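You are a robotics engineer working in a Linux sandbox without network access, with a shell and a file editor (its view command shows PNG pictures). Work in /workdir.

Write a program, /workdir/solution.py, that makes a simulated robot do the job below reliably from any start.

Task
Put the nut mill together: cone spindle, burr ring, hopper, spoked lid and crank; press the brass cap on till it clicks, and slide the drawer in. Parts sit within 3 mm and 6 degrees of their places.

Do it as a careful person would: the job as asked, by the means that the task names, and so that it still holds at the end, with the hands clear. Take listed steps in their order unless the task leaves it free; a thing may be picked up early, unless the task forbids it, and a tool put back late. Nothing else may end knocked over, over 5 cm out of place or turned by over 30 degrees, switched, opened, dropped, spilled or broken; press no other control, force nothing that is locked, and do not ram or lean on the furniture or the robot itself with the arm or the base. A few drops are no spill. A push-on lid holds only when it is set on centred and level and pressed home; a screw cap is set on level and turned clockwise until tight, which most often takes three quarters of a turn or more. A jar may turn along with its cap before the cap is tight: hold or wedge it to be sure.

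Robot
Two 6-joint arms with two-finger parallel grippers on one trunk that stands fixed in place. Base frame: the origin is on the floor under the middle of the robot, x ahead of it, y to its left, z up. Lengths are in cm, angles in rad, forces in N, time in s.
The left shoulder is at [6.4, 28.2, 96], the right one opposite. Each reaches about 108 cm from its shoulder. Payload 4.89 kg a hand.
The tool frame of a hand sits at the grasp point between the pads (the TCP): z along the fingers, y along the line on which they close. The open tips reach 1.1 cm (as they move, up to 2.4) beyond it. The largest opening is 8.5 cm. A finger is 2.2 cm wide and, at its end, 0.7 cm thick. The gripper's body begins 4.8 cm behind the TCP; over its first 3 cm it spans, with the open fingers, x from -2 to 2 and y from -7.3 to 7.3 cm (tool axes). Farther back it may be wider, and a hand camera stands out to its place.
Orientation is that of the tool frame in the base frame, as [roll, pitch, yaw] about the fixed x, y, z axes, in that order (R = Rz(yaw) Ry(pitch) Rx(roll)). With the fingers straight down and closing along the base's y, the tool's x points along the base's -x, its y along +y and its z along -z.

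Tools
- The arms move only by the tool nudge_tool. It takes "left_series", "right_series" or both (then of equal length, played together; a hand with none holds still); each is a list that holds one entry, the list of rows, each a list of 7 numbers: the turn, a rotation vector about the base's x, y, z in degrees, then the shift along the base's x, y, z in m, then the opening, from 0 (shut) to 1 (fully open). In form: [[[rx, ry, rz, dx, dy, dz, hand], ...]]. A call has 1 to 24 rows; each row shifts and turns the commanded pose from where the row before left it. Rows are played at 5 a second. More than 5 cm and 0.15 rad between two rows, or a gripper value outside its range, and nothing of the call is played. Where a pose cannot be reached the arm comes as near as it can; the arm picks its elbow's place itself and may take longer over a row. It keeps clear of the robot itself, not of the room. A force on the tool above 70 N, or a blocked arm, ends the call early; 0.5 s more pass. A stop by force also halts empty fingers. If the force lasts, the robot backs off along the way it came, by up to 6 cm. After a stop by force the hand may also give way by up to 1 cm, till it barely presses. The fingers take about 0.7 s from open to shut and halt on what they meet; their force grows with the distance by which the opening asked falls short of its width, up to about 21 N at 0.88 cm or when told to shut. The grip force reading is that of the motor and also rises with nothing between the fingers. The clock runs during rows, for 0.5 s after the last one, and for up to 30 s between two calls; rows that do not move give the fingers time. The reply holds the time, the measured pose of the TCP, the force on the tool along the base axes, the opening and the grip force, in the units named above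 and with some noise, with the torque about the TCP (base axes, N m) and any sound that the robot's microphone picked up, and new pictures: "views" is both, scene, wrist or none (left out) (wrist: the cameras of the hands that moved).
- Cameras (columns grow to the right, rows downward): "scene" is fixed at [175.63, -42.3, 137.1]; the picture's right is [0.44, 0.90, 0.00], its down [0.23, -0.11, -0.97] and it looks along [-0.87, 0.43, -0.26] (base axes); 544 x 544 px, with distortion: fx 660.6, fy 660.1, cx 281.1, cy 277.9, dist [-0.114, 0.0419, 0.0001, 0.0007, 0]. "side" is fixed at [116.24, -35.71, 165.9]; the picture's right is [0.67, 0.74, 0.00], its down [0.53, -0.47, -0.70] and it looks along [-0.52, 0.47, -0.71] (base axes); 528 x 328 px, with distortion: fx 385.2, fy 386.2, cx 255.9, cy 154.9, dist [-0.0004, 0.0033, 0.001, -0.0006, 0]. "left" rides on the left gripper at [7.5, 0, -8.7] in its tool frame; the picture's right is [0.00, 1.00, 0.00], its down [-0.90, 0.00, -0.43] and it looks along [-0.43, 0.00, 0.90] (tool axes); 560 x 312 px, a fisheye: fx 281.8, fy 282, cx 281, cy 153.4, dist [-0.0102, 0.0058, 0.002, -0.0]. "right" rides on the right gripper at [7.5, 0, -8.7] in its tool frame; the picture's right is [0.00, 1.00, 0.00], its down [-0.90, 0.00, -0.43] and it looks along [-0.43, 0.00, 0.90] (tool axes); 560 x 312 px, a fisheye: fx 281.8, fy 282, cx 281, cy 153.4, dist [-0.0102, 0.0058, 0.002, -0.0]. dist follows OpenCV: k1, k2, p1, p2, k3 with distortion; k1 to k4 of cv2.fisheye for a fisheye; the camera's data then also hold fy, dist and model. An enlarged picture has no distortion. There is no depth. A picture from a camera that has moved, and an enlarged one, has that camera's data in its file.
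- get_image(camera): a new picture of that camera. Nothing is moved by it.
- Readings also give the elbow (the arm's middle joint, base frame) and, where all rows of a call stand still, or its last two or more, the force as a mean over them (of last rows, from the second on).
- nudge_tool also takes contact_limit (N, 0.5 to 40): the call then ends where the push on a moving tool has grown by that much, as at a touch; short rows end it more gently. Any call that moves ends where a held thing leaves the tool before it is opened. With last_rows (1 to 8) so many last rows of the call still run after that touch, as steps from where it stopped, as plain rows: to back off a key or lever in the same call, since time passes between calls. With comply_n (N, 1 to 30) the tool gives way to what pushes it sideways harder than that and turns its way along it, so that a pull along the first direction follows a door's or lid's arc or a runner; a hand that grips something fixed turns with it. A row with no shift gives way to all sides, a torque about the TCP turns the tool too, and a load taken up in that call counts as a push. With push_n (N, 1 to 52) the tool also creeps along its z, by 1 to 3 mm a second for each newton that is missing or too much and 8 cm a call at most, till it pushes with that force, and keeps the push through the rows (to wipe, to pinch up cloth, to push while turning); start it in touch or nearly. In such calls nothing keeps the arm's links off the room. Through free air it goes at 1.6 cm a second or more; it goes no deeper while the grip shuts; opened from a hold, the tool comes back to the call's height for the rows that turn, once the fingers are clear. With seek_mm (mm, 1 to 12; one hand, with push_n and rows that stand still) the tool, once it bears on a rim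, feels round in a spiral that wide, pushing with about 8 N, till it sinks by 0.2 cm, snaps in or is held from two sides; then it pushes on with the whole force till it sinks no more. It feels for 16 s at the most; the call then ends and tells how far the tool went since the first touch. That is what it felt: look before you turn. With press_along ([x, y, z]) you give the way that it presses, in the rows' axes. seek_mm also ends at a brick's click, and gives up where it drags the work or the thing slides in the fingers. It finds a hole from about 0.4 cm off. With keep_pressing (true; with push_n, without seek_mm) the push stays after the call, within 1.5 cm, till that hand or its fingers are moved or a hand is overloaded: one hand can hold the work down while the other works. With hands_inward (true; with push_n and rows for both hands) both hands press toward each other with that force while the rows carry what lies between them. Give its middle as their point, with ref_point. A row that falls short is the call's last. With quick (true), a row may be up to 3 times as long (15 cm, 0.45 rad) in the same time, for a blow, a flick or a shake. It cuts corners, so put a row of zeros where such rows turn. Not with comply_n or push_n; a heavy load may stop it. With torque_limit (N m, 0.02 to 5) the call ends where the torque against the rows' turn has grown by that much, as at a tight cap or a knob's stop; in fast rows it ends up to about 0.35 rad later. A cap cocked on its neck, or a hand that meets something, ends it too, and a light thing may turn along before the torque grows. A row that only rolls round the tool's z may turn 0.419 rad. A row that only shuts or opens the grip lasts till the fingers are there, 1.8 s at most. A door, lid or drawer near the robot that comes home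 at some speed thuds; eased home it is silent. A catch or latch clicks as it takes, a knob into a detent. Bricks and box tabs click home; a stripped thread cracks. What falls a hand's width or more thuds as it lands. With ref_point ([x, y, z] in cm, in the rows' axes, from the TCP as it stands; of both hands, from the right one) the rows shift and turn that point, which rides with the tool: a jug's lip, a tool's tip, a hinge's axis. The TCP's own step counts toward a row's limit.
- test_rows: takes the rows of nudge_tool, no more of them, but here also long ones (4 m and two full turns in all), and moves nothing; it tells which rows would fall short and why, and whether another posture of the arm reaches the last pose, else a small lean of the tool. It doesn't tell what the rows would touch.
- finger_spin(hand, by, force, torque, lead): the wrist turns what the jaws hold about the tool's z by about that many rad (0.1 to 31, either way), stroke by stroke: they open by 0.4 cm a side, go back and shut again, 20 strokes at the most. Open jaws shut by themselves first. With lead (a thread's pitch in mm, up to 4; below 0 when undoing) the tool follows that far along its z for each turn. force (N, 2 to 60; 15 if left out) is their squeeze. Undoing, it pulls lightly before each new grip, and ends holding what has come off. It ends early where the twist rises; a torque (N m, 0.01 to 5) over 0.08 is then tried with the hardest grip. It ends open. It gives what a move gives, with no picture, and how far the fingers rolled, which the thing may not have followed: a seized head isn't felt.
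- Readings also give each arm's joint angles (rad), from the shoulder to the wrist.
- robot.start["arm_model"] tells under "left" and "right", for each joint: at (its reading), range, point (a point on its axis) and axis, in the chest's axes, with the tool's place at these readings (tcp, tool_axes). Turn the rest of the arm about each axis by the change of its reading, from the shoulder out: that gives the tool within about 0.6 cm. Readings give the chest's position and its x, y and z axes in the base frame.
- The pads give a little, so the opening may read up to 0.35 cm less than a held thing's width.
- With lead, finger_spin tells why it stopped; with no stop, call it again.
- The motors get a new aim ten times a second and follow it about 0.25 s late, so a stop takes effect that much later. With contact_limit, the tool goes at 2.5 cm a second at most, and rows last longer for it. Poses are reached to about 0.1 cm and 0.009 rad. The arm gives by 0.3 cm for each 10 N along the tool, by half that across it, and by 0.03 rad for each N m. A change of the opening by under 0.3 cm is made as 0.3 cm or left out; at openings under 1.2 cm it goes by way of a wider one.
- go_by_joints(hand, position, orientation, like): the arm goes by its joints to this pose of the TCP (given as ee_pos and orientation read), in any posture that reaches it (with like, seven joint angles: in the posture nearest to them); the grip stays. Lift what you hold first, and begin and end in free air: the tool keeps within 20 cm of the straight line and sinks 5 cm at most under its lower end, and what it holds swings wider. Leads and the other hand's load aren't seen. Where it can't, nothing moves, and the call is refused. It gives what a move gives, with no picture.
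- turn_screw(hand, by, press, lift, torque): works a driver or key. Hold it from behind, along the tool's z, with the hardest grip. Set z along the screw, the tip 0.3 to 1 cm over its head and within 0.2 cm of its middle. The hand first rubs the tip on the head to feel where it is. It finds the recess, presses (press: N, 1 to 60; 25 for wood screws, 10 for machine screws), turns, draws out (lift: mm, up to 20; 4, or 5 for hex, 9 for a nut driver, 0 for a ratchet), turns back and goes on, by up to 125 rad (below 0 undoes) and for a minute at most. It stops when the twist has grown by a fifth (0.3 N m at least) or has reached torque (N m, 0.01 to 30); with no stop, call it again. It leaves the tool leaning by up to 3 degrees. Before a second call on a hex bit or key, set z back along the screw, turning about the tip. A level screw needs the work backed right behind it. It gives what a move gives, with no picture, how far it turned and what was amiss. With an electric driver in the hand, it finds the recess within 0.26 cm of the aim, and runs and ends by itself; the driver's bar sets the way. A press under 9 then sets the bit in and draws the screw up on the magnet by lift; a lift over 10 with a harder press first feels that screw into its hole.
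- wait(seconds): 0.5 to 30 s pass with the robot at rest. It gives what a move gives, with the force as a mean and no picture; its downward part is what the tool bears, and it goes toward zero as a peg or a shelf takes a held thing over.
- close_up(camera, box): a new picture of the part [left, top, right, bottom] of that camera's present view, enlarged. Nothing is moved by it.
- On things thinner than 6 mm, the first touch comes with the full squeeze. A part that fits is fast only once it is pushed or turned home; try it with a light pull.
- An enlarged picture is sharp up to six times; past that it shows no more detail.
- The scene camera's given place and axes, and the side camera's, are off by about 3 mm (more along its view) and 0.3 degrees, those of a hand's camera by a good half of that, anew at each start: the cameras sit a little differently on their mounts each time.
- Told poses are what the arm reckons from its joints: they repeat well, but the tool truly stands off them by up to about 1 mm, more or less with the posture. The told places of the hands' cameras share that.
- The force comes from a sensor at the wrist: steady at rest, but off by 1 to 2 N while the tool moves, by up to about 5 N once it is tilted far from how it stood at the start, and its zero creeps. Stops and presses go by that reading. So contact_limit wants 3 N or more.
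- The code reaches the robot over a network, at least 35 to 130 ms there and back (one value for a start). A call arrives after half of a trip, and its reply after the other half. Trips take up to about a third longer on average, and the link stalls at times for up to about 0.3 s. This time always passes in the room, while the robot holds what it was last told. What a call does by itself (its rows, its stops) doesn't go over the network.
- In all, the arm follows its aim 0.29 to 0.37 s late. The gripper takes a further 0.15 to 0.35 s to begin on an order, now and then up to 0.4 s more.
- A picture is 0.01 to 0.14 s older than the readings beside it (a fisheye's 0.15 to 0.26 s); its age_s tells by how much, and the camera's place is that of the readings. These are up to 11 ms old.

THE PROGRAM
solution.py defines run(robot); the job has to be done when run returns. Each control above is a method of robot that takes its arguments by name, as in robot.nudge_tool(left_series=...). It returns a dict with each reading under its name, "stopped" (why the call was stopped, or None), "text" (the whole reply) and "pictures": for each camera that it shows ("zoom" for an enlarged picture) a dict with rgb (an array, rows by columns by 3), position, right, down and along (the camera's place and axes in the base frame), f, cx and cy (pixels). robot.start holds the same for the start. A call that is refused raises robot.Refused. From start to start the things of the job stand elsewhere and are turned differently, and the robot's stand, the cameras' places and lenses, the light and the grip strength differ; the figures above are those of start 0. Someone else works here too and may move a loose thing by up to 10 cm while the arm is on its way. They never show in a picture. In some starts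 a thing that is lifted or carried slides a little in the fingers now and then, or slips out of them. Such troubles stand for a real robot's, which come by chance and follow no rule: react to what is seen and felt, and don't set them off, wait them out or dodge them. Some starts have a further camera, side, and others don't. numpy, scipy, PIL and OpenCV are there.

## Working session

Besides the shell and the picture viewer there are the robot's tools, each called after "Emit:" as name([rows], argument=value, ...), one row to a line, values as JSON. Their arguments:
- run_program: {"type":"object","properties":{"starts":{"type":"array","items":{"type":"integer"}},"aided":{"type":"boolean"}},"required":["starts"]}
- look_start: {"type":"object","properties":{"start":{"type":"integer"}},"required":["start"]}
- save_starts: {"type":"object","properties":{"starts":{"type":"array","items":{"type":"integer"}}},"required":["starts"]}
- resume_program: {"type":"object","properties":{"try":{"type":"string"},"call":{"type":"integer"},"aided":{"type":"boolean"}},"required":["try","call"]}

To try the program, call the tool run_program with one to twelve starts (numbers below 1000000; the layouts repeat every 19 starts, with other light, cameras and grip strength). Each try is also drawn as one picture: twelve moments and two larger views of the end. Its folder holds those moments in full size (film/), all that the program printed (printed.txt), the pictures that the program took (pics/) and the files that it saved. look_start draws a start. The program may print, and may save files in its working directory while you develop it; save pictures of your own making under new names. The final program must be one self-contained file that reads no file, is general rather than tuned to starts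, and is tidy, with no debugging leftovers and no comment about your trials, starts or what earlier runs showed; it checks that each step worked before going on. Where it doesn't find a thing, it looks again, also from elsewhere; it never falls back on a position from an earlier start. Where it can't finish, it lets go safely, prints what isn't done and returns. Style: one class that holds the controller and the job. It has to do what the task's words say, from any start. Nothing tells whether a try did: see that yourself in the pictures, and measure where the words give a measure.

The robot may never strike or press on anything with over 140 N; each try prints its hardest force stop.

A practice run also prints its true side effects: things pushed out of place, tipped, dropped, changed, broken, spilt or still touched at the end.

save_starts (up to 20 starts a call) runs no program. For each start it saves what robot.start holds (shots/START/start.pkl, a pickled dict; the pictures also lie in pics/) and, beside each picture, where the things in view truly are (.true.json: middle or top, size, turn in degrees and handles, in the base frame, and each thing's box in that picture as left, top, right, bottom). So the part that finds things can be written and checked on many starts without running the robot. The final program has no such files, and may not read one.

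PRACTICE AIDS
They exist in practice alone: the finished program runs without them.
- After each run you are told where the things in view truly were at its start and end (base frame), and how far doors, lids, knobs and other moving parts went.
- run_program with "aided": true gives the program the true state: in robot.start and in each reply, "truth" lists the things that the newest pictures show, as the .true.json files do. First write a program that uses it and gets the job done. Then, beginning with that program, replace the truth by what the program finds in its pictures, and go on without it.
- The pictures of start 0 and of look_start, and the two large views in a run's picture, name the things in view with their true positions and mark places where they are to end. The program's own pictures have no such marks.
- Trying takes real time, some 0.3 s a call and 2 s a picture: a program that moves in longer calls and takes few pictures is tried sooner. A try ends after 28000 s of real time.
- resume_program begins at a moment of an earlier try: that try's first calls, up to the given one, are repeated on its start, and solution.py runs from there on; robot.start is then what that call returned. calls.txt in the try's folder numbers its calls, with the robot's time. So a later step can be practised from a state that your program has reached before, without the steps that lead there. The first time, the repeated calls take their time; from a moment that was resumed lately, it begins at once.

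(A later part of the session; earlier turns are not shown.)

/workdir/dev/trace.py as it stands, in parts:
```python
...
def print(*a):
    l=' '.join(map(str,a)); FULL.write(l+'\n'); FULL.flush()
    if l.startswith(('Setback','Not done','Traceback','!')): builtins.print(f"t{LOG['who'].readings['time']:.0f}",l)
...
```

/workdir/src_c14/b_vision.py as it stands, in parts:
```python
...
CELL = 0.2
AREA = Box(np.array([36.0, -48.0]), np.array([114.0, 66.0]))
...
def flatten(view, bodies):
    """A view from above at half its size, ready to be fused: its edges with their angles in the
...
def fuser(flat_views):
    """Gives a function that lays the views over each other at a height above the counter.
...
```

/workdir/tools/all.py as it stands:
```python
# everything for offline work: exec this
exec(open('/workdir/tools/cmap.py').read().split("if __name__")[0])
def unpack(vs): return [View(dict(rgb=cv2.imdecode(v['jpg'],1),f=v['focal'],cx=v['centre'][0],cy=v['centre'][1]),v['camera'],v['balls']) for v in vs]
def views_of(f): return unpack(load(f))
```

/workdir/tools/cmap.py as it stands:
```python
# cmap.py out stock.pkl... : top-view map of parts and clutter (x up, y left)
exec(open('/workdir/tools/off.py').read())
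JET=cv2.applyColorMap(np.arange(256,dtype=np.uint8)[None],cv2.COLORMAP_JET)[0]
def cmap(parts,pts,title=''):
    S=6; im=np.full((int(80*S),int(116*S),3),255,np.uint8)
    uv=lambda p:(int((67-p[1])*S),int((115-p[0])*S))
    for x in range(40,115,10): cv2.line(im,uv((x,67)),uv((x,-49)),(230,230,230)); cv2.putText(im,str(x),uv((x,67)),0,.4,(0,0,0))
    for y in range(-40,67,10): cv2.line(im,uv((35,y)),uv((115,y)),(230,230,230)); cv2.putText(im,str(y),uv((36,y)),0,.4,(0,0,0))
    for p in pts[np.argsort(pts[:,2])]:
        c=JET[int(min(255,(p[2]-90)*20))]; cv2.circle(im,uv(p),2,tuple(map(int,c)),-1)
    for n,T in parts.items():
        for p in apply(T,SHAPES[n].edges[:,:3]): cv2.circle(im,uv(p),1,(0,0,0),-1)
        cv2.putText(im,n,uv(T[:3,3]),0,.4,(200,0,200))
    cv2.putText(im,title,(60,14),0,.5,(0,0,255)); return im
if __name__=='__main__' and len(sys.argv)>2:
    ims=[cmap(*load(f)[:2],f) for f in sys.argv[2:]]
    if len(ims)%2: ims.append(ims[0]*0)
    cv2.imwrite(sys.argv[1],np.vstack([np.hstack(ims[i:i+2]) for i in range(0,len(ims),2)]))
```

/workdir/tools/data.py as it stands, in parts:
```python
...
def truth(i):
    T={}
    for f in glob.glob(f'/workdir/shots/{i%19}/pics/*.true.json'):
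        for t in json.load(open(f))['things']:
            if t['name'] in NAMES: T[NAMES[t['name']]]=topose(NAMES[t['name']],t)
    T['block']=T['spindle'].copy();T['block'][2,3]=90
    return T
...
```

View /workdir/runs/045_start179/film.png

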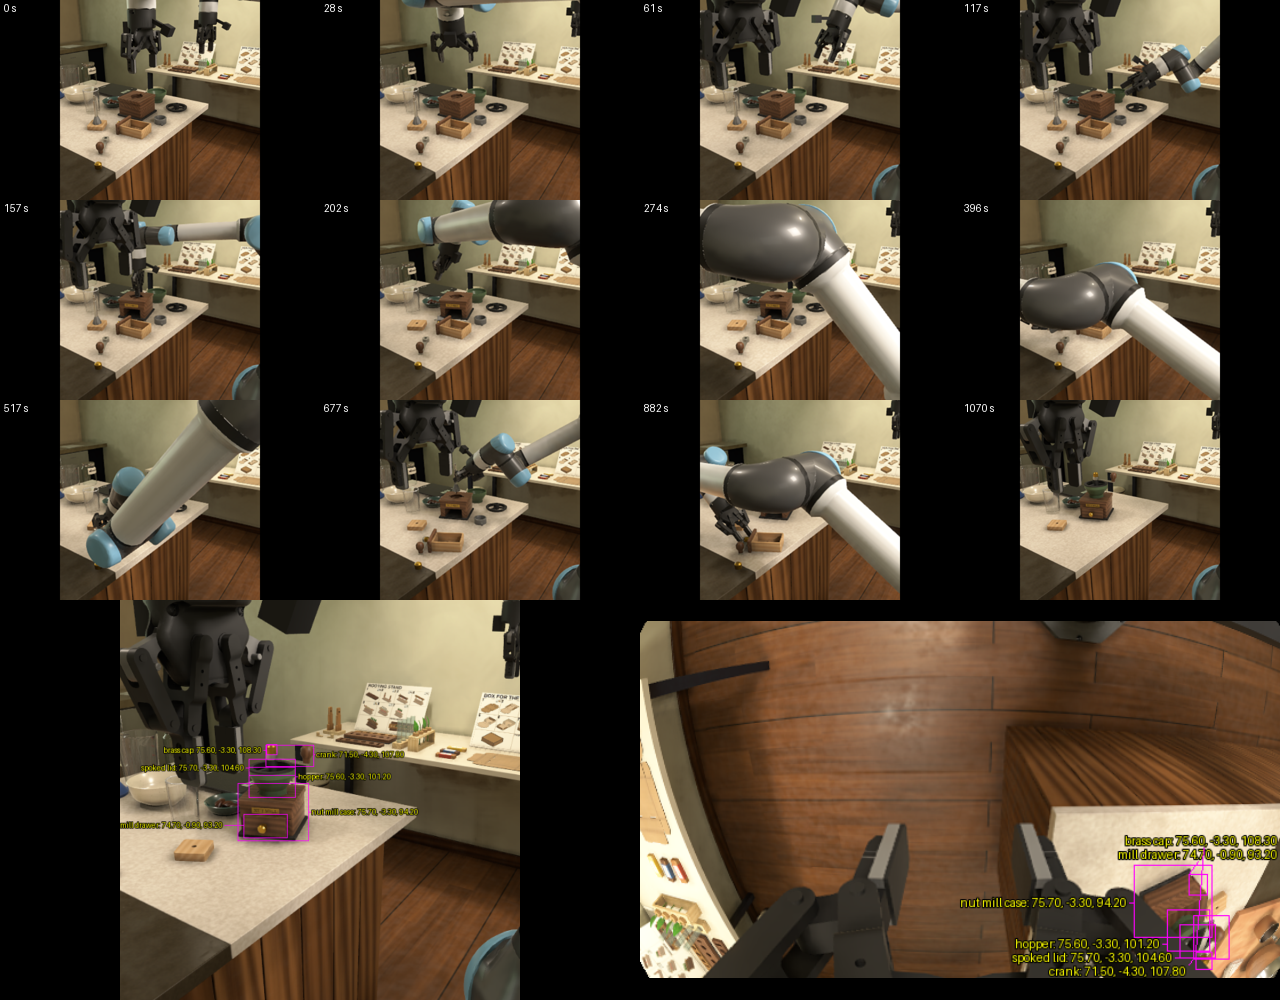

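Emit:
run_program(starts=[186,187,188,189,190,191,192,193,194])

```text
start 186: the program ran to its end; ended at 869 s after 410 calls; force stops 0; side effects: none; picture: runs/046_start186/film.png
truly, at the start (base frame, cm): nut mill case middle [64.7, -2.8, 94.2], turned 164.0 degrees; cone spindle middle [75.9, 15.2, 97.1], turned -97.0 degrees; burr ring middle [52.6, -30.4, 91.2], turned 103.0 degrees; hopper middle [73.3, -17.7, 92.7], turned -91.0 degrees; spoked lid middle [63.7, -31.2, 91.3], turned -18.0 degrees; crank middle [60.4, 10.2, 92.0], turned -16.0 degrees; mill drawer middle [63.0, 29.9, 92.2], turned 63.0 degrees; brass cap middle [60.5, 18.2, 90.9], turned 169.0 degrees
truly, at the end (base frame, cm): nut mill case middle [64.8, -2.6, 94.2], turned -179.0 degrees; cone spindle middle [64.8, -2.6, 101.7], turned -89.0 degrees; burr ring middle [64.8, -2.6, 98.5], turned -178.0 degrees; hopper middle [64.7, -2.6, 101.2], turned -86.0 degrees; spoked lid middle [64.8, -2.6, 104.6], turned -16.0 degrees; crank middle [69.0, -2.5, 107.8], turned 1.0 degrees; mill drawer middle [64.7, -0.1, 93.2], turned -179.0 degrees; brass cap middle [64.9, -2.6, 108.3], turned -157.0 degrees
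truly, parts that move: hanging ring turns from -80 (shut) to 80 (open) degrees: -0 at the start, -0 to -0 on the way, -0 at the end; kitchen scale tare button slides from 0 (shut) to 2 (open) mm: -0 at the start, -0 to -0 on the way, -0 at the end
t456 !SLIP cap at [ 64.45   8.9  101.34] yaw 1.1 lean 0.3 case [64.93 -2.57] heard 
t456 Setback: the cap slipped out of the fingers.

start 187: the program ran to its end; ended at 700 s after 335 calls; force stops 0; side effects: none; picture: runs/046_start187/film.png
truly, at the start (base frame, cm): nut mill case middle [87.7, 17.7, 94.2], turned -86.0 degrees; cone spindle middle [93.7, 33.4, 97.1], turned -111.0 degrees; burr ring middle [72.0, 10.5, 91.2], turned 97.0 degrees; hopper middle [89.1, 2.0, 92.7], turned -93.0 degrees; spoked lid middle [75.4, -9.6, 91.3], turned -157.0 degrees; crank middle [73.5, 52.0, 92.0], turned -124.0 degrees; mill drawer middle [78.4, 37.4, 92.2], turned -72.0 degrees; brass cap middle [72.6, 20.7, 90.9], turned 49.0 degrees
truly, at the end (base frame, cm): nut mill case middle [87.7, 17.7, 94.2], turned -86.0 degrees; cone spindle middle [87.8, 17.6, 101.7], turned -87.0 degrees; burr ring middle [87.8, 17.7, 98.5], turned 94.0 degrees; hopper middle [87.8, 17.6, 101.2], turned -87.0 degrees; spoked lid middle [87.8, 17.6, 104.6], turned -147.0 degrees; crank middle [88.0, 13.4, 107.8], turned -87.0 degrees; mill drawer middle [85.2, 17.6, 93.2], turned -86.0 degrees; brass cap middle [87.8, 17.5, 108.3], turned 52.0 degrees
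truly, parts that move: kitchen scale tare button slides from 0 (shut) to 2 (open) mm: -0 at the start, -0 to -0 on the way, -0 at the end
t247 Setback: the hopper is not where it was.

start 188: the program ran to its end; ended at 667 s after 347 calls; force stops 0; side effects: none; picture: runs/046_start188/film.png
truly, at the start (base frame, cm): nut mill case middle [77.9, 17.6, 94.2], turned 170.0 degrees; cone spindle middle [83.4, 31.5, 97.1], turned -86.0 degrees; burr ring middle [80.0, -10.5, 91.2], turned 169.0 degrees; hopper middle [74.5, 2.0, 92.7], turned -91.0 degrees; spoked lid middle [60.6, -6.6, 91.3], turned -46.0 degrees; crank middle [77.1, 44.5, 92.0], turned 152.0 degrees; mill drawer middle [62.2, 27.0, 92.2], turned 176.0 degrees; brass cap middle [64.9, 45.0, 90.9], turned -56.0 degrees
truly, at the end (base frame, cm): nut mill case middle [75.5, 17.8, 94.2], turned -170.0 degrees; cone spindle middle [75.5, 17.8, 101.7], turned -79.0 degrees; burr ring middle [75.6, 17.8, 98.5], turned -170.0 degrees; hopper middle [75.6, 17.8, 101.2], turned -96.0 degrees; spoked lid middle [75.6, 17.8, 104.6], turned -39.0 degrees; crank middle [71.4, 17.0, 107.8], turned -169.0 degrees; mill drawer middle [75.2, 20.3, 93.2], turned -170.0 degrees; brass cap middle [75.5, 17.8, 108.3], turned -60.0 degrees
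truly, parts that move: kitchen scale tare button slides from 0 (shut) to 2 (open) mm: -0 at the start, -0 to -0 on the way, -0 at the end
t267 !SLIP hopper at [74.44  2.   93.1 ] yaw -0.1 lean 0.2 case [75.68 17.72] heard 
t267 Setback: the hopper slipped out of the fingers.

start 189: the program ran to its end; ended at 563 s after 276 calls; force stops 0; side effects: none; picture: runs/046_start189/film.png
truly, at the start (base frame, cm): nut mill case middle [68.3, -3.3, 94.2], turned -68.0 degrees; cone spindle middle [68.0, 17.3, 97.1], turned -73.0 degrees; burr ring middle [53.7, -6.3, 91.2], turned -29.0 degrees; hopper middle [72.2, -26.2, 92.7], turned -148.0 degrees; spoked lid middle [57.1, -27.4, 91.3], turned 28.0 degrees; crank middle [63.2, 26.8, 92.0], turned -7.0 degrees; mill drawer middle [55.3, 14.9, 92.2], turned -17.0 degrees; brass cap middle [78.7, 10.8, 90.9], turned -95.0 degrees; spindle block middle [68.0, 17.3, 90.9], turned -73.0 degrees; teaspoon middle [83.5, -27.0, 90.7], turned -82.0 degrees
truly, at the end (base frame, cm): nut mill case middle [68.3, -3.3, 94.2], turned -68.0 degrees; cone spindle middle [68.3, -3.4, 101.7], turned -66.0 degrees; burr ring middle [68.2, -3.3, 98.5], turned -68.0 degrees; hopper middle [68.2, -3.4, 101.2], turned -138.0 degrees; spoked lid middle [68.3, -3.4, 104.6], turned 22.0 degrees; crank middle [69.9, -7.3, 107.8], turned -66.0 degrees; mill drawer middle [65.9, -4.3, 93.2], turned -68.0 degrees; brass cap middle [68.3, -3.5, 108.3], turned -101.0 degrees
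truly, parts that move: hanging ring turns from -80 (shut) to 80 (open) degrees: -0 at the start, -0 to -0 on the way, -0 at the end; kitchen scale tare button slides from 0 (shut) to 2 (open) mm: -0 at the start, -0 to -0 on the way, -0 at the end

start 190: the program ran to its end; ended at 902 s after 416 calls; force stops 0; side effects: none; picture: runs/046_start190/film.png
truly, at the start (base frame, cm): nut mill case middle [77.4, 12.3, 94.2], turned 154.0 degrees; cone spindle middle [80.7, 29.8, 97.1], turned -103.0 degrees; burr ring middle [85.3, -11.2, 91.2], turned 180.0 degrees; hopper middle [71.7, -3.0, 92.7], turned -90.0 degrees; spoked lid middle [70.2, -16.4, 91.3], turned 57.0 degrees; crank middle [71.1, 29.7, 92.0], turned 109.0 degrees; mill drawer middle [74.4, 49.9, 92.2], turned 117.0 degrees; brass cap middle [91.2, 15.7, 90.9], turned 156.0 degrees
truly, at the end (base frame, cm): nut mill case middle [77.4, 12.4, 94.2], turned -146.0 degrees; cone spindle middle [77.4, 12.4, 101.7], turned -148.0 degrees; burr ring middle [77.5, 12.4, 98.5], turned -146.0 degrees; hopper middle [77.5, 12.4, 101.2], turned -88.0 degrees; spoked lid middle [77.4, 12.4, 104.6], turned 53.0 degrees; crank middle [73.9, 10.2, 107.8], turned -148.0 degrees; mill drawer middle [76.0, 14.5, 93.2], turned -146.0 degrees; brass cap middle [77.4, 12.4, 108.3], turned 161.0 degrees
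truly, parts that move: kitchen scale tare button slides from 0 (shut) to 2 (open) mm: -0 at the start, -0 to -0 on the way, -0 at the end
t231 Setback: the ring is not where it was.
t460 !SLIP hopper at [71.72 -3.16 93.06] yaw -0.0 lean 0.1 case [77.53 12.48] heard 
t460 Setback: the hopper slipped out of the fingers.

start 191: the program ran to its end; ended at 530 s after 270 calls; force stops 0; side effects: none; picture: runs/046_start191/film.png
truly, at the start (base frame, cm): nut mill case middle [80.0, 14.3, 94.2], turned -84.0 degrees; cone spindle middle [82.6, 30.9, 97.1], turned -104.0 degrees; burr ring middle [66.4, 19.2, 91.2], turned 50.0 degrees; hopper middle [79.7, -3.1, 92.7], turned 77.0 degrees; spoked lid middle [73.0, -18.1, 91.3], turned -28.0 degrees; crank middle [68.5, 33.0, 92.0], turned 77.0 degrees; mill drawer middle [75.3, 51.5, 92.2], turned 61.0 degrees; brass cap middle [76.5, 37.8, 90.9], turned -138.0 degrees
truly, at the end (base frame, cm): nut mill case middle [80.0, 14.3, 94.2], turned -84.0 degrees; cone spindle middle [80.0, 14.3, 101.7], turned -85.0 degrees; burr ring middle [80.0, 14.3, 98.5], turned 97.0 degrees; hopper middle [80.0, 14.3, 101.2], turned 81.0 degrees; spoked lid middle [80.0, 14.3, 104.6], turned -16.0 degrees; crank middle [79.6, 18.5, 107.8], turned 95.0 degrees; mill drawer middle [77.5, 14.0, 93.2], turned -84.0 degrees; brass cap middle [80.0, 14.4, 108.3], turned -148.0 degrees
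truly, parts that move: kitchen scale tare button slides from 0 (shut) to 2 (open) mm: -0 at the start, -0 to -0 on the way, -0 at the end

start 192: the program ran to its end; ended at 685 s after 341 calls; force stops 0; side effects: none; picture: runs/046_start192/film.png
truly, at the start (base frame, cm): nut mill case middle [76.1, 8.0, 94.2], turned -74.0 degrees; cone spindle middle [84.2, 21.7, 97.1], turned -89.0 degrees; burr ring middle [63.0, -1.8, 91.2], turned -87.0 degrees; hopper middle [83.9, -9.5, 92.7], turned -81.0 degrees; spoked lid middle [69.1, -23.5, 91.3], turned 138.0 degrees; crank middle [91.4, 29.1, 92.0], turned 180.0 degrees; mill drawer middle [70.9, 27.0, 92.2], turned -87.0 degrees; brass cap middle [93.4, 18.1, 90.9], turned 118.0 degrees
truly, at the end (base frame, cm): nut mill case middle [76.1, 8.0, 94.2], turned -74.0 degrees; cone spindle middle [76.1, 8.0, 101.7], turned -74.0 degrees; burr ring middle [76.2, 7.9, 98.5], turned -74.0 degrees; hopper middle [76.2, 7.9, 101.2], turned -82.0 degrees; spoked lid middle [76.1, 7.9, 104.6], turned 140.0 degrees; crank middle [75.0, 12.0, 107.8], turned 106.0 degrees; mill drawer middle [73.6, 7.3, 93.2], turned -74.0 degrees; brass cap middle [76.1, 8.0, 108.3], turned 119.0 degrees
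truly, parts that move: kitchen scale tare button slides from 0 (shut) to 2 (open) mm: -0 at the start, -0 to -0 on the way, -0 at the end
t459 !SLIP drawer at [ 67.89  25.88 101.84] yaw -163.8 lean 0.3 case [76.02  7.87] heard 
t459 Setback: the drawer slipped out of the fingers.

start 193: the program ran to its end; ended at 572 s after 292 calls; force stops 0; side effects: none; picture: runs/046_start193/film.png
truly, at the start (base frame, cm): nut mill case middle [78.4, 19.8, 94.2], turned 173.0 degrees; cone spindle middle [78.6, 33.4, 97.1], turned -107.0 degrees; burr ring middle [67.1, 35.1, 91.2], turned 63.0 degrees; hopper middle [80.0, 3.7, 92.7], turned -61.0 degrees; spoked lid middle [78.0, -12.5, 91.3], turned 2.0 degrees; crank middle [98.3, 33.2, 92.0], turned -68.0 degrees; mill drawer middle [71.0, 46.8, 92.2], turned 86.0 degrees; brass cap middle [62.8, 9.5, 90.9], turned -71.0 degrees; spindle block middle [78.6, 33.4, 90.9], turned -107.0 degrees
truly, at the end (base frame, cm): nut mill case middle [75.9, 19.7, 94.2], turned -137.0 degrees; cone spindle middle [75.9, 19.7, 101.7], turned -143.0 degrees; burr ring middle [76.0, 19.7, 98.5], turned 43.0 degrees; hopper middle [76.0, 19.7, 101.2], turned -61.0 degrees; spoked lid middle [76.0, 19.7, 104.6], turned -3.0 degrees; crank middle [72.6, 17.2, 107.8], turned -143.0 degrees; mill drawer middle [74.3, 21.7, 93.2], turned -137.0 degrees; brass cap middle [75.9, 19.7, 108.3], turned -63.0 degrees
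truly, parts that move: kitchen scale tare button slides from 0 (shut) to 2 (open) mm: -0 at the start, -0 to -0 on the way, -0 at the end

start 194: the program ran to its end; ended at 541 s after 274 calls; force stops 0; side effects: none; picture: runs/046_start194/film.png
truly, at the start (base frame, cm): nut mill case middle [73.7, 7.1, 94.2], turned -82.0 degrees; cone spindle middle [75.3, 24.3, 97.1], turned -113.0 degrees; burr ring middle [60.0, 1.7, 91.2], turned -17.0 degrees; hopper middle [76.3, -11.4, 92.7], turned 35.0 degrees; spoked lid middle [60.7, -10.8, 91.3], turned 77.0 degrees; crank middle [64.9, 43.4, 92.0], turned -77.0 degrees; mill drawer middle [61.1, 24.2, 92.2], turned -172.0 degrees; brass cap middle [86.6, 15.1, 90.9], turned 16.0 degrees
truly, at the end (base frame, cm): nut mill case middle [73.7, 7.1, 94.2], turned -82.0 degrees; cone spindle middle [73.7, 7.0, 101.7], turned -81.0 degrees; burr ring middle [73.8, 7.2, 98.5], turned -83.0 degrees; hopper middle [73.8, 7.2, 101.2], turned 23.0 degrees; spoked lid middle [73.8, 7.0, 104.6], turned 88.0 degrees; crank middle [74.4, 2.8, 107.8], turned -81.0 degrees; mill drawer middle [71.2, 6.7, 93.2], turned -82.0 degrees; brass cap middle [73.8, 6.9, 108.3], turned 12.0 degrees
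truly, parts that move: kitchen scale tare button slides from 0 (shut) to 2 (open) mm: -0 at the start, -0 to -0 on the way, -0 at the end
```

```bash
cd /workdir; ls runs/046_start194 | grep -v "^fit" ; ls runs/046_start194/film; ls runs/046_start194/pics | tail -5; for d in runs/04[4-6]_*; do echo $d $(grep "SEAT cap" $d/log.txt | tail -1) $(grep "SEAT crank" $d/log.txt | tail -1); done
```

```text
calls.txt
film
film.png
log.txt
pics
printed.txt
solution.py
stock1.pkl
survey1.pkl
00_0s.png
01_29s.png
02_48s.png
03_76s.png
04_140s.png
05_165s.png
06_209s.png
07_250s.png
08_311s.png
09_384s.png
10_454s.png
11_541s.png
302_zoom.png
309_zoom.json
309_zoom.png
310_zoom.json
310_zoom.png
runs/044_start169 SEAT cap [ 0.04 0.07 -0.09] 1.1 SEAT crank [0.06 0.06 0.16] 4.2
runs/044_start170 SEAT cap [-0.15 0.06 -0.12] 1.1 SEAT crank [-0.03 -0.07 0.11] 4.1
runs/044_start171 SEAT cap [ 0.05 0.12 -0.07] 0.8 SEAT crank [-0.01 0.14 0.16] 4.4
runs/044_start172 SEAT cap [ 0.06 -0.07 -0.09] 0.6 SEAT crank [ 0.09 -0.23 -0.1 ] 2.6
runs/044_start173 SEAT cap [ 0.06 -0.12 -0.05] 1.0 SEAT crank [ 0.03 -0.08 0.08] 4.2
runs/044_start174 SEAT cap [-0.01 0.1 -0.15] 0.7 SEAT crank [0.09 0.23 0.08] 4.5
runs/044_start175 SEAT cap [ 0.02 0.03 -0.04] 0.2 SEAT crank [-0. 0.02 0.25] 4.7
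runs/044_start176
runs/044_start177 SEAT cap [ 0.03 0.07 -0.12] 0.7 SEAT crank [0.13 0.06 0.07] 3.1
runs/045_start176 SEAT cap [-0. 0.06 -0.1 ] 0.9 SEAT crank [-0.01 0.18 0.12] 4.5
runs/045_start178 SEAT cap [ 0.02 0.09 -0.1 ] 1.9 SEAT crank [-0.02 0.11 0.15] 4.6
runs/045_start179 SEAT cap [-0.03 0.06 -0.2 ] 1.0 SEAT crank [ 0.02 -0.01 0.06] 3.6
runs/045_start180 SEAT cap [-0.02 -0.09 -0.14] 1.2 SEAT crank [-0.04 -0.05 0.01] 2.7
runs/045_start181 SEAT cap [ 0.03 0.12 -0.12] 0.8 SEAT crank [0.04 0.07 0. ] 3.6
runs/045_start182 SEAT cap [ 0.01 -0.03 -0.09] 0.3 SEAT crank [-0.08 -0.08 0.01] 3.5
runs/045_start183 SEAT cap [-0.02 0.1 -0.18] 1.2 SEAT crank [0.01 0.14 0.15] 5.0
runs/045_start184 SEAT cap [ 0.07 0.09 -0.15] 1.5 SEAT crank [ 0.06 0.24 -0.12] 2.7
runs/045_start185 SEAT cap [ 0. 0.02 -0.05] 1.5 SEAT crank [0.06 0.05 0.12] 4.2
runs/046_start186 SEAT cap [-0.2 0.17 -0.1 ] 1.5 SEAT crank [-0.03 0.01 0.19] 4.1
runs/046_start187 SEAT cap [ 0.04 0.12 -0.09] 0.1 SEAT crank [-0.01 0.15 0.1 ] 3.9
runs/046_start188 SEAT cap [-0. 0.05 -0.1 ] 0.5 SEAT crank [0.02 0.08 0.19] 4.0
runs/046_start189 SEAT cap [ 0.03 0.17 -0.11] 1.4 SEAT crank [0.04 0.21 0.16] 5.0
runs/046_start190 SEAT cap [ 0.03 0.09 -0.08] 0.8 SEAT crank [0.06 0.14 0.14] 5.0
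runs/046_start191 SEAT cap [ 0.02 -0.08 -0.09] 0.5 SEAT crank [ 0.04 -0.16 -0.1 ] 1.4
runs/046_start192 SEAT cap [-0.03 -0.01 -0.08] 1.4 SEAT crank [-0.05 -0.04 0.1 ] 3.2
runs/046_start193 SEAT cap [ 0.02 0.06 -0.19] 0.8 SEAT crank [0. 0.05 0.22] 4.9
runs/046_start194 SEAT cap [ 0.05 0.22 -0.07] 1.2 SEAT crank [-0. 0.12 0.24] 4.8
```

```bash
cd /workdir; cat src/b_vision.py
```

```text
# ---------------------------------------------------------------- measuring a part in pictures

# light: log of the colours. edges: per pixel, the edge's strength (0 to 1) times the cosine and
# sine of twice its normal's angle. faint: the slope of an edge that is half lost in the grain.
Features = namedtuple("Features", "light edges faint")
Fit = namedtuple("Fit", "pose support")


class View:
    """A picture, its camera's pose (x right, y down, z ahead) and the hand's balls before it."""

    def __init__(self, picture, camera, balls):
        self.rgb, self.focal = picture["rgb"], picture["f"]
        self.camera, self.centre = camera, np.array([picture["cx"], picture["cy"]])
        self.balls = balls[apply(inverse(camera), balls[:, :3])[:, 2] > balls[:, 3]]


def by_support(found):
    """A key that sorts the best fit first."""
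    return -found.support


def nearest(views, pose):
    return sorted(views, key=lambda view: np.linalg.norm((view.camera - pose)[:3, 3]))[:5]


@lru_cache(maxsize=5)
def features(view):
    light = cv2.GaussianBlur(np.log(view.rgb.astype(np.float32) + 20), (0, 0), 1.1)
    gx, gy = (cv2.Sobel(light, cv2.CV_32F, *order, scale=1 / 8) for order in ((1, 0), (0, 1)))
    doubled = np.dstack([(gx * gx - gy * gy).mean(axis=2), (2 * gx * gy).mean(axis=2)])
    power = np.linalg.norm(doubled, axis=2, keepdims=True)
    faint = max(2.5 * np.sqrt(np.median(power)), 0.006)
    return Features(light, np.float32(doubled / (power + faint ** 2)), faint)


def project(view, points):
    local = apply(inverse(view.camera), points)
    return view.centre + view.focal * local[..., :2] / np.maximum(local[..., 2:], 0.1)


def in_frame(view, pixels):
    return ((pixels > 4) & (pixels < np.array(view.rgb.shape[1::-1]) - 5)).all(axis=-1)


def sample(image, pixels, border=cv2.BORDER_CONSTANT):
    image, pixels = np.asarray(image, np.float32), np.asarray(pixels, np.float32)
    return cv2.remap(image, pixels, None, cv2.INTER_LINEAR, borderMode=border)


def chroma(light):
    return np.diff(light, axis=-1)


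def colour_likeness(found, wanted):
    return np.exp(-((found - wanted) ** 2).sum(axis=-1) / (2 * 0.16 ** 2))


def moved(frame, change):
    """The motion for a shift and a turn along the frame's axes."""
    return frame @ shift(*change[:3]) @ turn(*change[3:]) @ inverse(frame)


def sight(view, edges, pose, frame):
    """Pixels and normals of edge samples, and how far each way of moving shifts them across."""
    points, tangents = apply(pose, edges[:, :3]), edges[:, 3:] @ pose[:3, :3].T
    pixels = project(view, points)
    normals = unit(project(view, points + 0.01 * tangents) - pixels) @ [[0, 1], [-1, 0]]
    slopes = [((project(view, apply(moved(frame, 0.01 * way), points)) - pixels) * normals).sum(1)
              for way in np.eye(6)]
    return pixels, normals, np.transpose(slopes) / 0.01


def samples_in_view(model, pose, view, bodies):
    edges = seen_edges(model, pose, view.camera[:3, 3], bodies, view.balls)
    points = apply(pose, edges[:, :3])
    end_on = np.abs((unit(points - view.camera[:3, 3]) * (edges[:, 3:] @ pose[:3, :3].T)).sum(1))
    return edges[in_frame(view, project(view, points)) & (end_on < 0.97)]


def best_on_grid(pose, frame, reach, view, edges):
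    """Tries a grid of changes up to `reach`. Returns the best one and the reach left after it."""
    _, _, slopes = sight(view, edges, pose, frame)
    rate = np.percentile(np.abs(slopes), 95, axis=0) + 1e-6
    step = 2.0
    while np.prod(2 * np.round(rate * reach / step) + 1) > 9000:
        step *= 1.1
    counts = np.round(rate * reach / step).astype(int)
    axes = [np.arange(-n, n + 1) * step / r for n, r in zip(counts, rate)]
    changes = np.stack(np.meshgrid(*axes), axis=-1).reshape(-1, 6)
    motions = np.tile(np.eye(4), (len(changes), 1, 1))
    motions[:, :3, :3] = Rotation.from_rotvec(changes[:, 3:], degrees=True).as_matrix()
    motions[:, :3, 3] = changes[:, :3]
    seen_as = inverse(view.camera) @ frame @ motions @ inverse(frame) @ pose
    seen_as = np.float32(seen_as[:, :3]).transpose(1, 0, 2)
    x, y, z = seen_as[..., :3] @ np.float32(edges[:, :3].T) + seen_as[..., 3:]
    dx, dy, dz = seen_as[..., :3] @ np.float32(edges[:, 3:].T)
    x, y = x / z, y / z
    tx, ty = dx - x * dz, dy - y * dz
    pixels = np.dstack([x, y]) * view.focal + np.float32(view.centre)
    field = sample(cv2.GaussianBlur(features(view).edges, (0, 0), 0.45 * step), pixels)
    score = field[..., 0] * (ty * ty - tx * tx) - field[..., 1] * 2 * tx * ty
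    score = (score / (tx * tx + ty * ty + 1e-9)).mean(axis=1)
    score *= 1 - 0.1 * ((changes / (reach + 1e-6)) ** 2).sum(axis=1)
    return changes[score.argmax()], np.minimum(reach, 1.3 * step / rate)


def nearest_edges(view, pixels, normals, window):
    """For each sample, the offset of the likeliest edge along its normal, and its weight."""
    light, _, faint = features(view)
    across = np.arange(-int(2.5 * window) - 2, int(2.5 * window) + 3)
    tangents = normals @ [[0, 1], [-1, 0]]
    middle = pixels[:, None] + normals[:, None] * across[:, None]
    profile = np.mean([sample(light, middle + tangents[:, None] * t, cv2.BORDER_REPLICATE)
                       for t in (-2, 0, 2)], axis=0)
    slope = np.sqrt((np.gradient(profile, axis=1) ** 2).mean(axis=2))
    before, here, after = slope[:, :-2], slope[:, 1:-1], slope[:, 2:]
    offsets = across[1:-1] + 0.5 * (after - before) / np.maximum(2 * here - before - after, 1e-6)
    weights = (here >= before) & (here > after)
    weights = weights * here ** 2 / (here ** 2 + faint ** 2)
    weights *= np.exp(-0.5 * (offsets / window) ** 2)
    pick = np.arange(len(pixels)), (weights * here ** 0.3).argmax(axis=1)
    return np.clip(offsets[pick], across[0], across[-1]), weights[pick]


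def refine(model, pose, views, spread, frame, bodies, change):
    """Draws the model onto the nearest edges, beginning with that change of its pose."""
    for slack in (3, 3, 2, 2, 1.4, 1.4, 1, 1, 1):
        now, about = moved(frame, change) @ pose, shift(*(frame[:3, :3] @ change[:3])) @ frame
        if slack in (3, 1.4):
            seen = [(view, samples_in_view(model, now, view, bodies)) for view in views]
            seen = [(view, edges) for view, edges in seen if len(edges) >= 12]
        if not seen:
            return Fit(pose, 0.0)
        normal, wish, found = np.diag(spread ** -2), -change / spread ** 2, []
        for view, edges in seen:
            pixels, normals, slopes = sight(view, edges, now, about)
            per_cm = np.median(np.linalg.norm(slopes[:, :3], axis=1))
            window = max(1.3, 0.025 * per_cm)
            offsets, weights = nearest_edges(view, pixels, normals, slack * window)
            found.append(weights)
            weighted = slopes.T * weights * min(1, 60 / len(edges)) / window ** 2
            normal, wish = normal + weighted @ slopes, wish + weighted @ offsets
        change = change + np.linalg.solve(normal, wish)
    support = np.minimum(np.concatenate(found) / 0.6, 1).mean()
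    return Fit(moved(frame, change) @ pose, float(support))


def fit(model, pose, views, spread, frame=None, bodies=()):
    """Fits a part's pose to the edges in the views.

    spread: how far off the given pose may well be along and about the axes of `frame`, which is
    the part's own if left out. bodies: what else may hide it. The support is the share of the
    model's edges that is found in the pictures. A pose far off has to have clearly more of it.
    """
    frame = pose if frame is None else frame
    spread = np.array(spread, float) + 1e-4
    change, reach = np.zeros(6), 2.5 * spread
    near = refine(model, pose, views, spread, frame, bodies, change)
    for _ in range(2):
        now = moved(frame, change) @ pose
        edges = samples_in_view(model, now, views[0], bodies)
        if len(edges) < 12:
            return near
        step, reach = best_on_grid(now, shift(*(frame[:3, :3] @ change[:3])) @ frame, reach,
                                   views[0], edges[::1 + len(edges) // 150])
        change += step
    far = refine(model, pose, views, spread, frame, bodies, change)
    return far if far.support > near.support + 0.03 else near


def paint_likeness(model, pose, views, bodies=()):
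    """How well the part's colours agree with the views, from 0 to 1."""
    points, found = apply(pose, model.paint[:, :3]), []
    for view in views:
        pixels = project(view, points)
        seen = in_frame(view, pixels)
        seen &= unhidden(points, view.camera[:3, 3], [(model, pose), *bodies], view.balls)
        colours = chroma(sample(features(view).light, pixels[None])[0])
        found += list(colour_likeness(colours, model.paint[:, 3:])[seen])
    return float(np.mean(found)) if found else 0.0


# ---------------------------------------------------------------- finding things on the counter

CELL = 0.2
AREA = Box(np.array([36.0, -48.0]), np.array([114.0, 66.0]))
CELLS = tuple(np.round((AREA.high - AREA.low) / CELL).astype(int))
Layer = namedtuple("Layer", "edges colours counts")


def flatten(view, bodies):
    """A view from above at half its size, ready to be fused: its edges with their angles in the
    base frame, its colours, and where neither the hand nor one of the bodies is in the way."""
    light, edges, _ = features(view)
    free = np.ones(light.shape[:2], np.float32)
    depths = apply(inverse(view.camera), view.balls[:, :3])[:, 2]
    for pixel, radius, depth in zip(project(view, view.balls[:, :3]), view.balls[:, 3], depths):
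        cv2.circle(free, pixel.astype(int), int(1.15 * view.focal * radius / depth + 4), 0, -1)
    for model, pose in bodies:
        corners = np.stack(np.meshgrid(*zip(*model.bounds)), axis=-1).reshape(-1, 3)
        hull = cv2.convexHull(project(view, apply(pose, corners)).astype(np.int32))
        cv2.fillConvexPoly(free, hull, 0)
    angle = 2 * np.radians(bearing(view.camera[:3, 0]))
    to_base = np.float32([[np.cos(angle), np.sin(angle)], [np.sin(angle), -np.cos(angle)]])
    edges = cv2.GaussianBlur(edges, (0, 0), 0.7) @ to_base
    image, free = np.dstack([edges, chroma(light)])[::2, ::2], free[::2, ::2].copy()
    return view, image * free[..., None], free


def cell_grid(height):
    """Maps a cell's (column, row, 1) to its place. Below the counter, the cells grow with depth."""
    scale = max(1, 1 - height / 40)
    x, y = (AREA.low + AREA.high + scale * (AREA.low - AREA.high)) / 2
    size = scale * CELL
    return np.array([[size, 0, x], [0, size, y], [0, 0, COUNTER + height], [0, 0, 1]])


def fuser(flat_views):
    """Gives a function that lays the views over each other at a height above the counter.
    Edges add up only at their true height."""
    @lru_cache(maxsize=None)
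    def layer(height):
        sums, counts = np.zeros((*CELLS[::-1], 4), np.float32), np.zeros(CELLS[::-1], np.float32)
        for view, image, free in flat_views:
            lens = np.c_[view.focal * np.eye(3)[:, :2], [*view.centre, 2]]
            warp = lens @ inverse(view.camera)[:3] @ cell_grid(height)
            for source, total in ((image, sums), (free, counts)):
                total += cv2.warpPerspective(source, warp, CELLS,
                                             flags=cv2.INTER_LINEAR | cv2.WARP_INVERSE_MAP)
        return Layer(np.float16(sums[..., :2] / (counts[..., None] + 0.3)),
                     np.float16(sums[..., 2:] / (counts[..., None] + 1e-3)), np.float16(counts))
    return layer


def search(layer, model, rest, yaws, count=5, near=None):
    """The likeliest poses of a part that lies as `rest` but for its place and yaw.
    near: a pose around which it is more likely."""
    overhead = 500 * UP
    edges = seen_edges(model, rest, overhead)
    edges = edges[np.abs(edges[:, 3:] @ rest[2, :3]) < 0.7]
    paint = model.paint[unhidden(apply(rest, model.paint[:, :3]), overhead, [(model, rest)])]
    edges, paint = edges[::1 + len(edges) // 110], paint[::1 + len(paint) // 24]
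    (columns, rows), pad = CELLS, 75

    @lru_cache(maxsize=None)
    def edge_map(height, way):
        doubled = -np.float32([np.cos(way * np.pi / 6), np.sin(way * np.pi / 6)])
        return np.pad(np.int8(np.round(100 * np.float32(layer(height).edges) @ doubled)), pad)

    @lru_cache(maxsize=None)
    def colour_map(height, wanted):
        likeness = colour_likeness(layer(height).colours, np.float32(wanted))
        return np.pad(np.int8(100 * likeness), pad)

    def response(kind, point, key):
        j, i = pad + np.round(point[:2] / CELL).astype(int)
        return kind(round(2 * point[2]) / 2, key)[i:i + rows, j:j + columns]

    best, best_yaw = np.full((rows, columns), -1.0), np.zeros((rows, columns))
    for yaw in yaws:
        pose = turn(z=yaw) @ rest
        form, colour = np.zeros((2, rows, columns), np.int16)
        for point, tangent in zip(apply(pose, edges[:, :3]), edges[:, 3:] @ pose[:3, :3].T):
            form += response(edge_map, point, round(bearing(tangent) / 15) % 12)
        for point, wanted in zip(apply(pose, paint[:, :3]), paint[:, 3:]):
            colour += response(colour_map, point, tuple(wanted))
        score = form / len(edges) * (20 + 0.8 * colour / len(paint))
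        best_yaw[score > best] = yaw
        best = np.maximum(best, score)
    if near is not None:
        places = AREA.low + CELL * np.dstack(np.meshgrid(range(columns), range(rows)))
        best *= 1 + np.exp(-(np.linalg.norm(places - near[:2, 3], axis=2) / 15) ** 2)
    found = []
    for _ in range(count):
        i, j = np.unravel_index(best.argmax(), best.shape)
        place = AREA.low + CELL * np.array([j, i])
        found.append(shift(*place, COUNTER) @ turn(z=best_yaw[i, j]) @ rest)
        cv2.circle(best, (int(j), int(i)), int(2.5 / CELL), -1, -1)
    return found


def raised_points(flat_views, layer):
    """Points of whatever stands on the counter: edges on whose height several views agree."""
    heights = np.r_[-90, -60, -40, -25, -15, -8, -3, np.arange(0, 13, 0.5)]
    voxels = []
    for view, image, _ in flat_views:
        v, u = np.nonzero(np.linalg.norm(image[..., :2], axis=2) > 0.3)
        if not 0 < len(u) < 32000:
            continue
        own = image[v, u, :2]
        rays = np.c_[2 * np.c_[u, v] - view.centre, u * 0 + view.focal] @ view.camera[:3, :3].T
        eye, scores, points = view.camera[:3, 3], [], []
        for height in heights:
            points.append(eye + rays * ((COUNTER + height - eye[2]) / rays[:, 2:]))
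            grid = cell_grid(height)
            cells = ((points[-1][:, :2] - grid[:2, 2]) / grid[0, 0])[None]
            count = sample(layer(height).counts, cells)[0]
            others = sample(layer(height).edges, cells)[0] * (count[:, None] + 0.3) - own
            scores.append((others * unit(own)).sum(axis=1) / (count + 0.5) * (count > 1.5))
        scores = np.array(scores)
        level = (scores - 0.006 * np.maximum(heights, 0)[:, None]).argmax(axis=0)
        pick = level, np.arange(len(u))
        apart = np.abs(heights[:, None] - heights[level]) > 2
        sure = (heights[level] >= 1) & (scores[pick] > 0.2)
        sure &= scores[pick] > 1.35 * (scores * apart).max(axis=0)
        voxels.append(np.unique(np.round(np.array(points)[pick][sure] / 0.5), axis=0) * 0.5)
    voxels, votes = np.unique(np.vstack(voxels), axis=0, return_counts=True)
    return voxels[votes >= 3]


def solid_things(points):
    """Drops specks and lone straight lines, which shadows, glints and the floor give rise to."""
    tree = cKDTree(points)
    count, labels = connected_components(tree.sparse_distance_matrix(tree, 1.3), directed=False)
    groups = [points[labels == label] for label in range(count)]
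    return np.vstack([points[:0]] + [group for group in groups if len(group) >= 20
                                     and np.linalg.eigvalsh(np.cov(group[:, :2].T))[0] > 0.5 ** 2])
```

```bash
cd /workdir; export OMP_NUM_THREADS=1; python3 - <<'E'
exec(open('/workdir/tools/all.py').read())
vs=views_of('/workdir/runs/046_start194/survey1.pkl')
print(len(vs))
layer=fuser([flatten(v,[]) for v in vs])
c=np.float32(layer(2.0).counts)
print('    '+' '.join('%3d'%y for y in range(-44,66,4)))
for x in range(112,36,-4):
    print('%3d'%x,' '.join('%3.0f'%c[int((y-AREA.low[1])/CELL),int((x-AREA.low[0])/CELL)] for y in range(-44,66,4)))
P={}
for L in range(19):
    for n,p in truth(L).items(): P.setdefault(n,[]).append(p[:2,3])
for n in P: a=np.array(P[n]); print(n,a.min(0).round(0),a.max(0).round(0))
E
```

```text
23
    -44 -40 -36 -32 -28 -24 -20 -16 -12  -8  -4   0   4   8  12  16  20  24  28  32  36  40  44  48  52  56  60  64
112   1   1   1   2   2   4   4   4   5   5   5   6   7   6   7   5   5   5   5   4   3   3   3   1   1   1   1   0
108   1   1   1   4   4   5   5   5   5   5   5   7   8   7   8   6   5   5   6   4   4   4   3   3   1   1   1   0
104   1   1   3   3   4   5   5   5   4   6   7   7   8   8   8   8   7   5   5   4   4   3   3   2   2   2   1   1
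100   1   2   2   3   4   5   5   5   6   6   8   8   8   9   9   8   8   7   6   6   5   4   3   3   3   1   1   0
 96   1   2   2   2   4   6   7   8   7   8   7   9  10   8  10   9   8   7   7   6   6   4   4   2   2   2   1   1
 92   2   2   2   4   4   6   7   7   7   8   8  11  10  10   9  10   8   7   8   7   6   6   4   4   3   1   1   0
 88   1   2   3   5   6   6   7   7   8   9  12   9  10  11   9  11  10   9   8   7   6   6   5   5   4   4   1   1
 84   3   4   5   5   5   6   8   9  11  12  12  10  10  11  11  10  12  12   8   8   6   6   4   4   4   3   2   2
 80   2   3   4   4   4   7   9   9  10  13   9  10  13  11  12  11  12  12   9   9   9   6   5   4   3   1   1   1
 76   1   2   3   5   5   7   8   8   8  12  11  12  13  13  13  11  13   9   9   8   9   7   6   5   4   3   1   1
 72   1   4   4   6   6   8   8   9  10  11  12  11  13  13  12  12  11   9   9   8   9   6   6   5   4   3   3   2
 68   3   4   4   4   6   7   8  11  10  11  12  12  12  11  11  11  11  11   9   8   6   6   4   4   4   3   3   2
 64   3   3   4   4   4   5   7   7   9  12  11  12   9   9  11  11  12  11   9   9   8   6   3   4   3   2   1   1
 60   2   3   3   5   4   5   8   7   9  11  12  10  10   9  10  11  11   9   8   7   8   4   4   5   4   4   1   1
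 56   1   4   4   4   4   7   7   8   8  10  10   9  10   9  10  11   9   8   7   7   6   5   4   3   4   2   2   2
 52   2   2   3   3   4   6   6   7   7   8   9   9   8   7   8   8  10   7   7   7   5   4   4   3   3   2   2   1
 48   2   2   3   3   3   4   6   6   7   9   8   7   5   6   7   8   8   7   6   5   6   3   2   2   2   2   1   1
 44   2   2   2   2   2   4   5   5   6   7   6   6   6   6   6   7   6   6   5   4   5   3   2   2   2   2   1   1
 40   1   2   1   2   2   4   4   4   4   5   4   5   5   5   4   4   5   4   3   4   3   3   2   1   1   1   1   1
case [60. -6.] [88. 20.]
spindle [68.  8.] [94. 33.]
ring [ 47. -30.] [85. 35.]
hopper [ 60. -29.] [89.  4.]
lid [ 53. -31.] [78. -7.]
crank [57. 11.] [97. 55.]
drawer [50.  8.] [80. 52.]
cap [49.  7.] [93. 46.]
block [68.  8.] [94. 33.]
```

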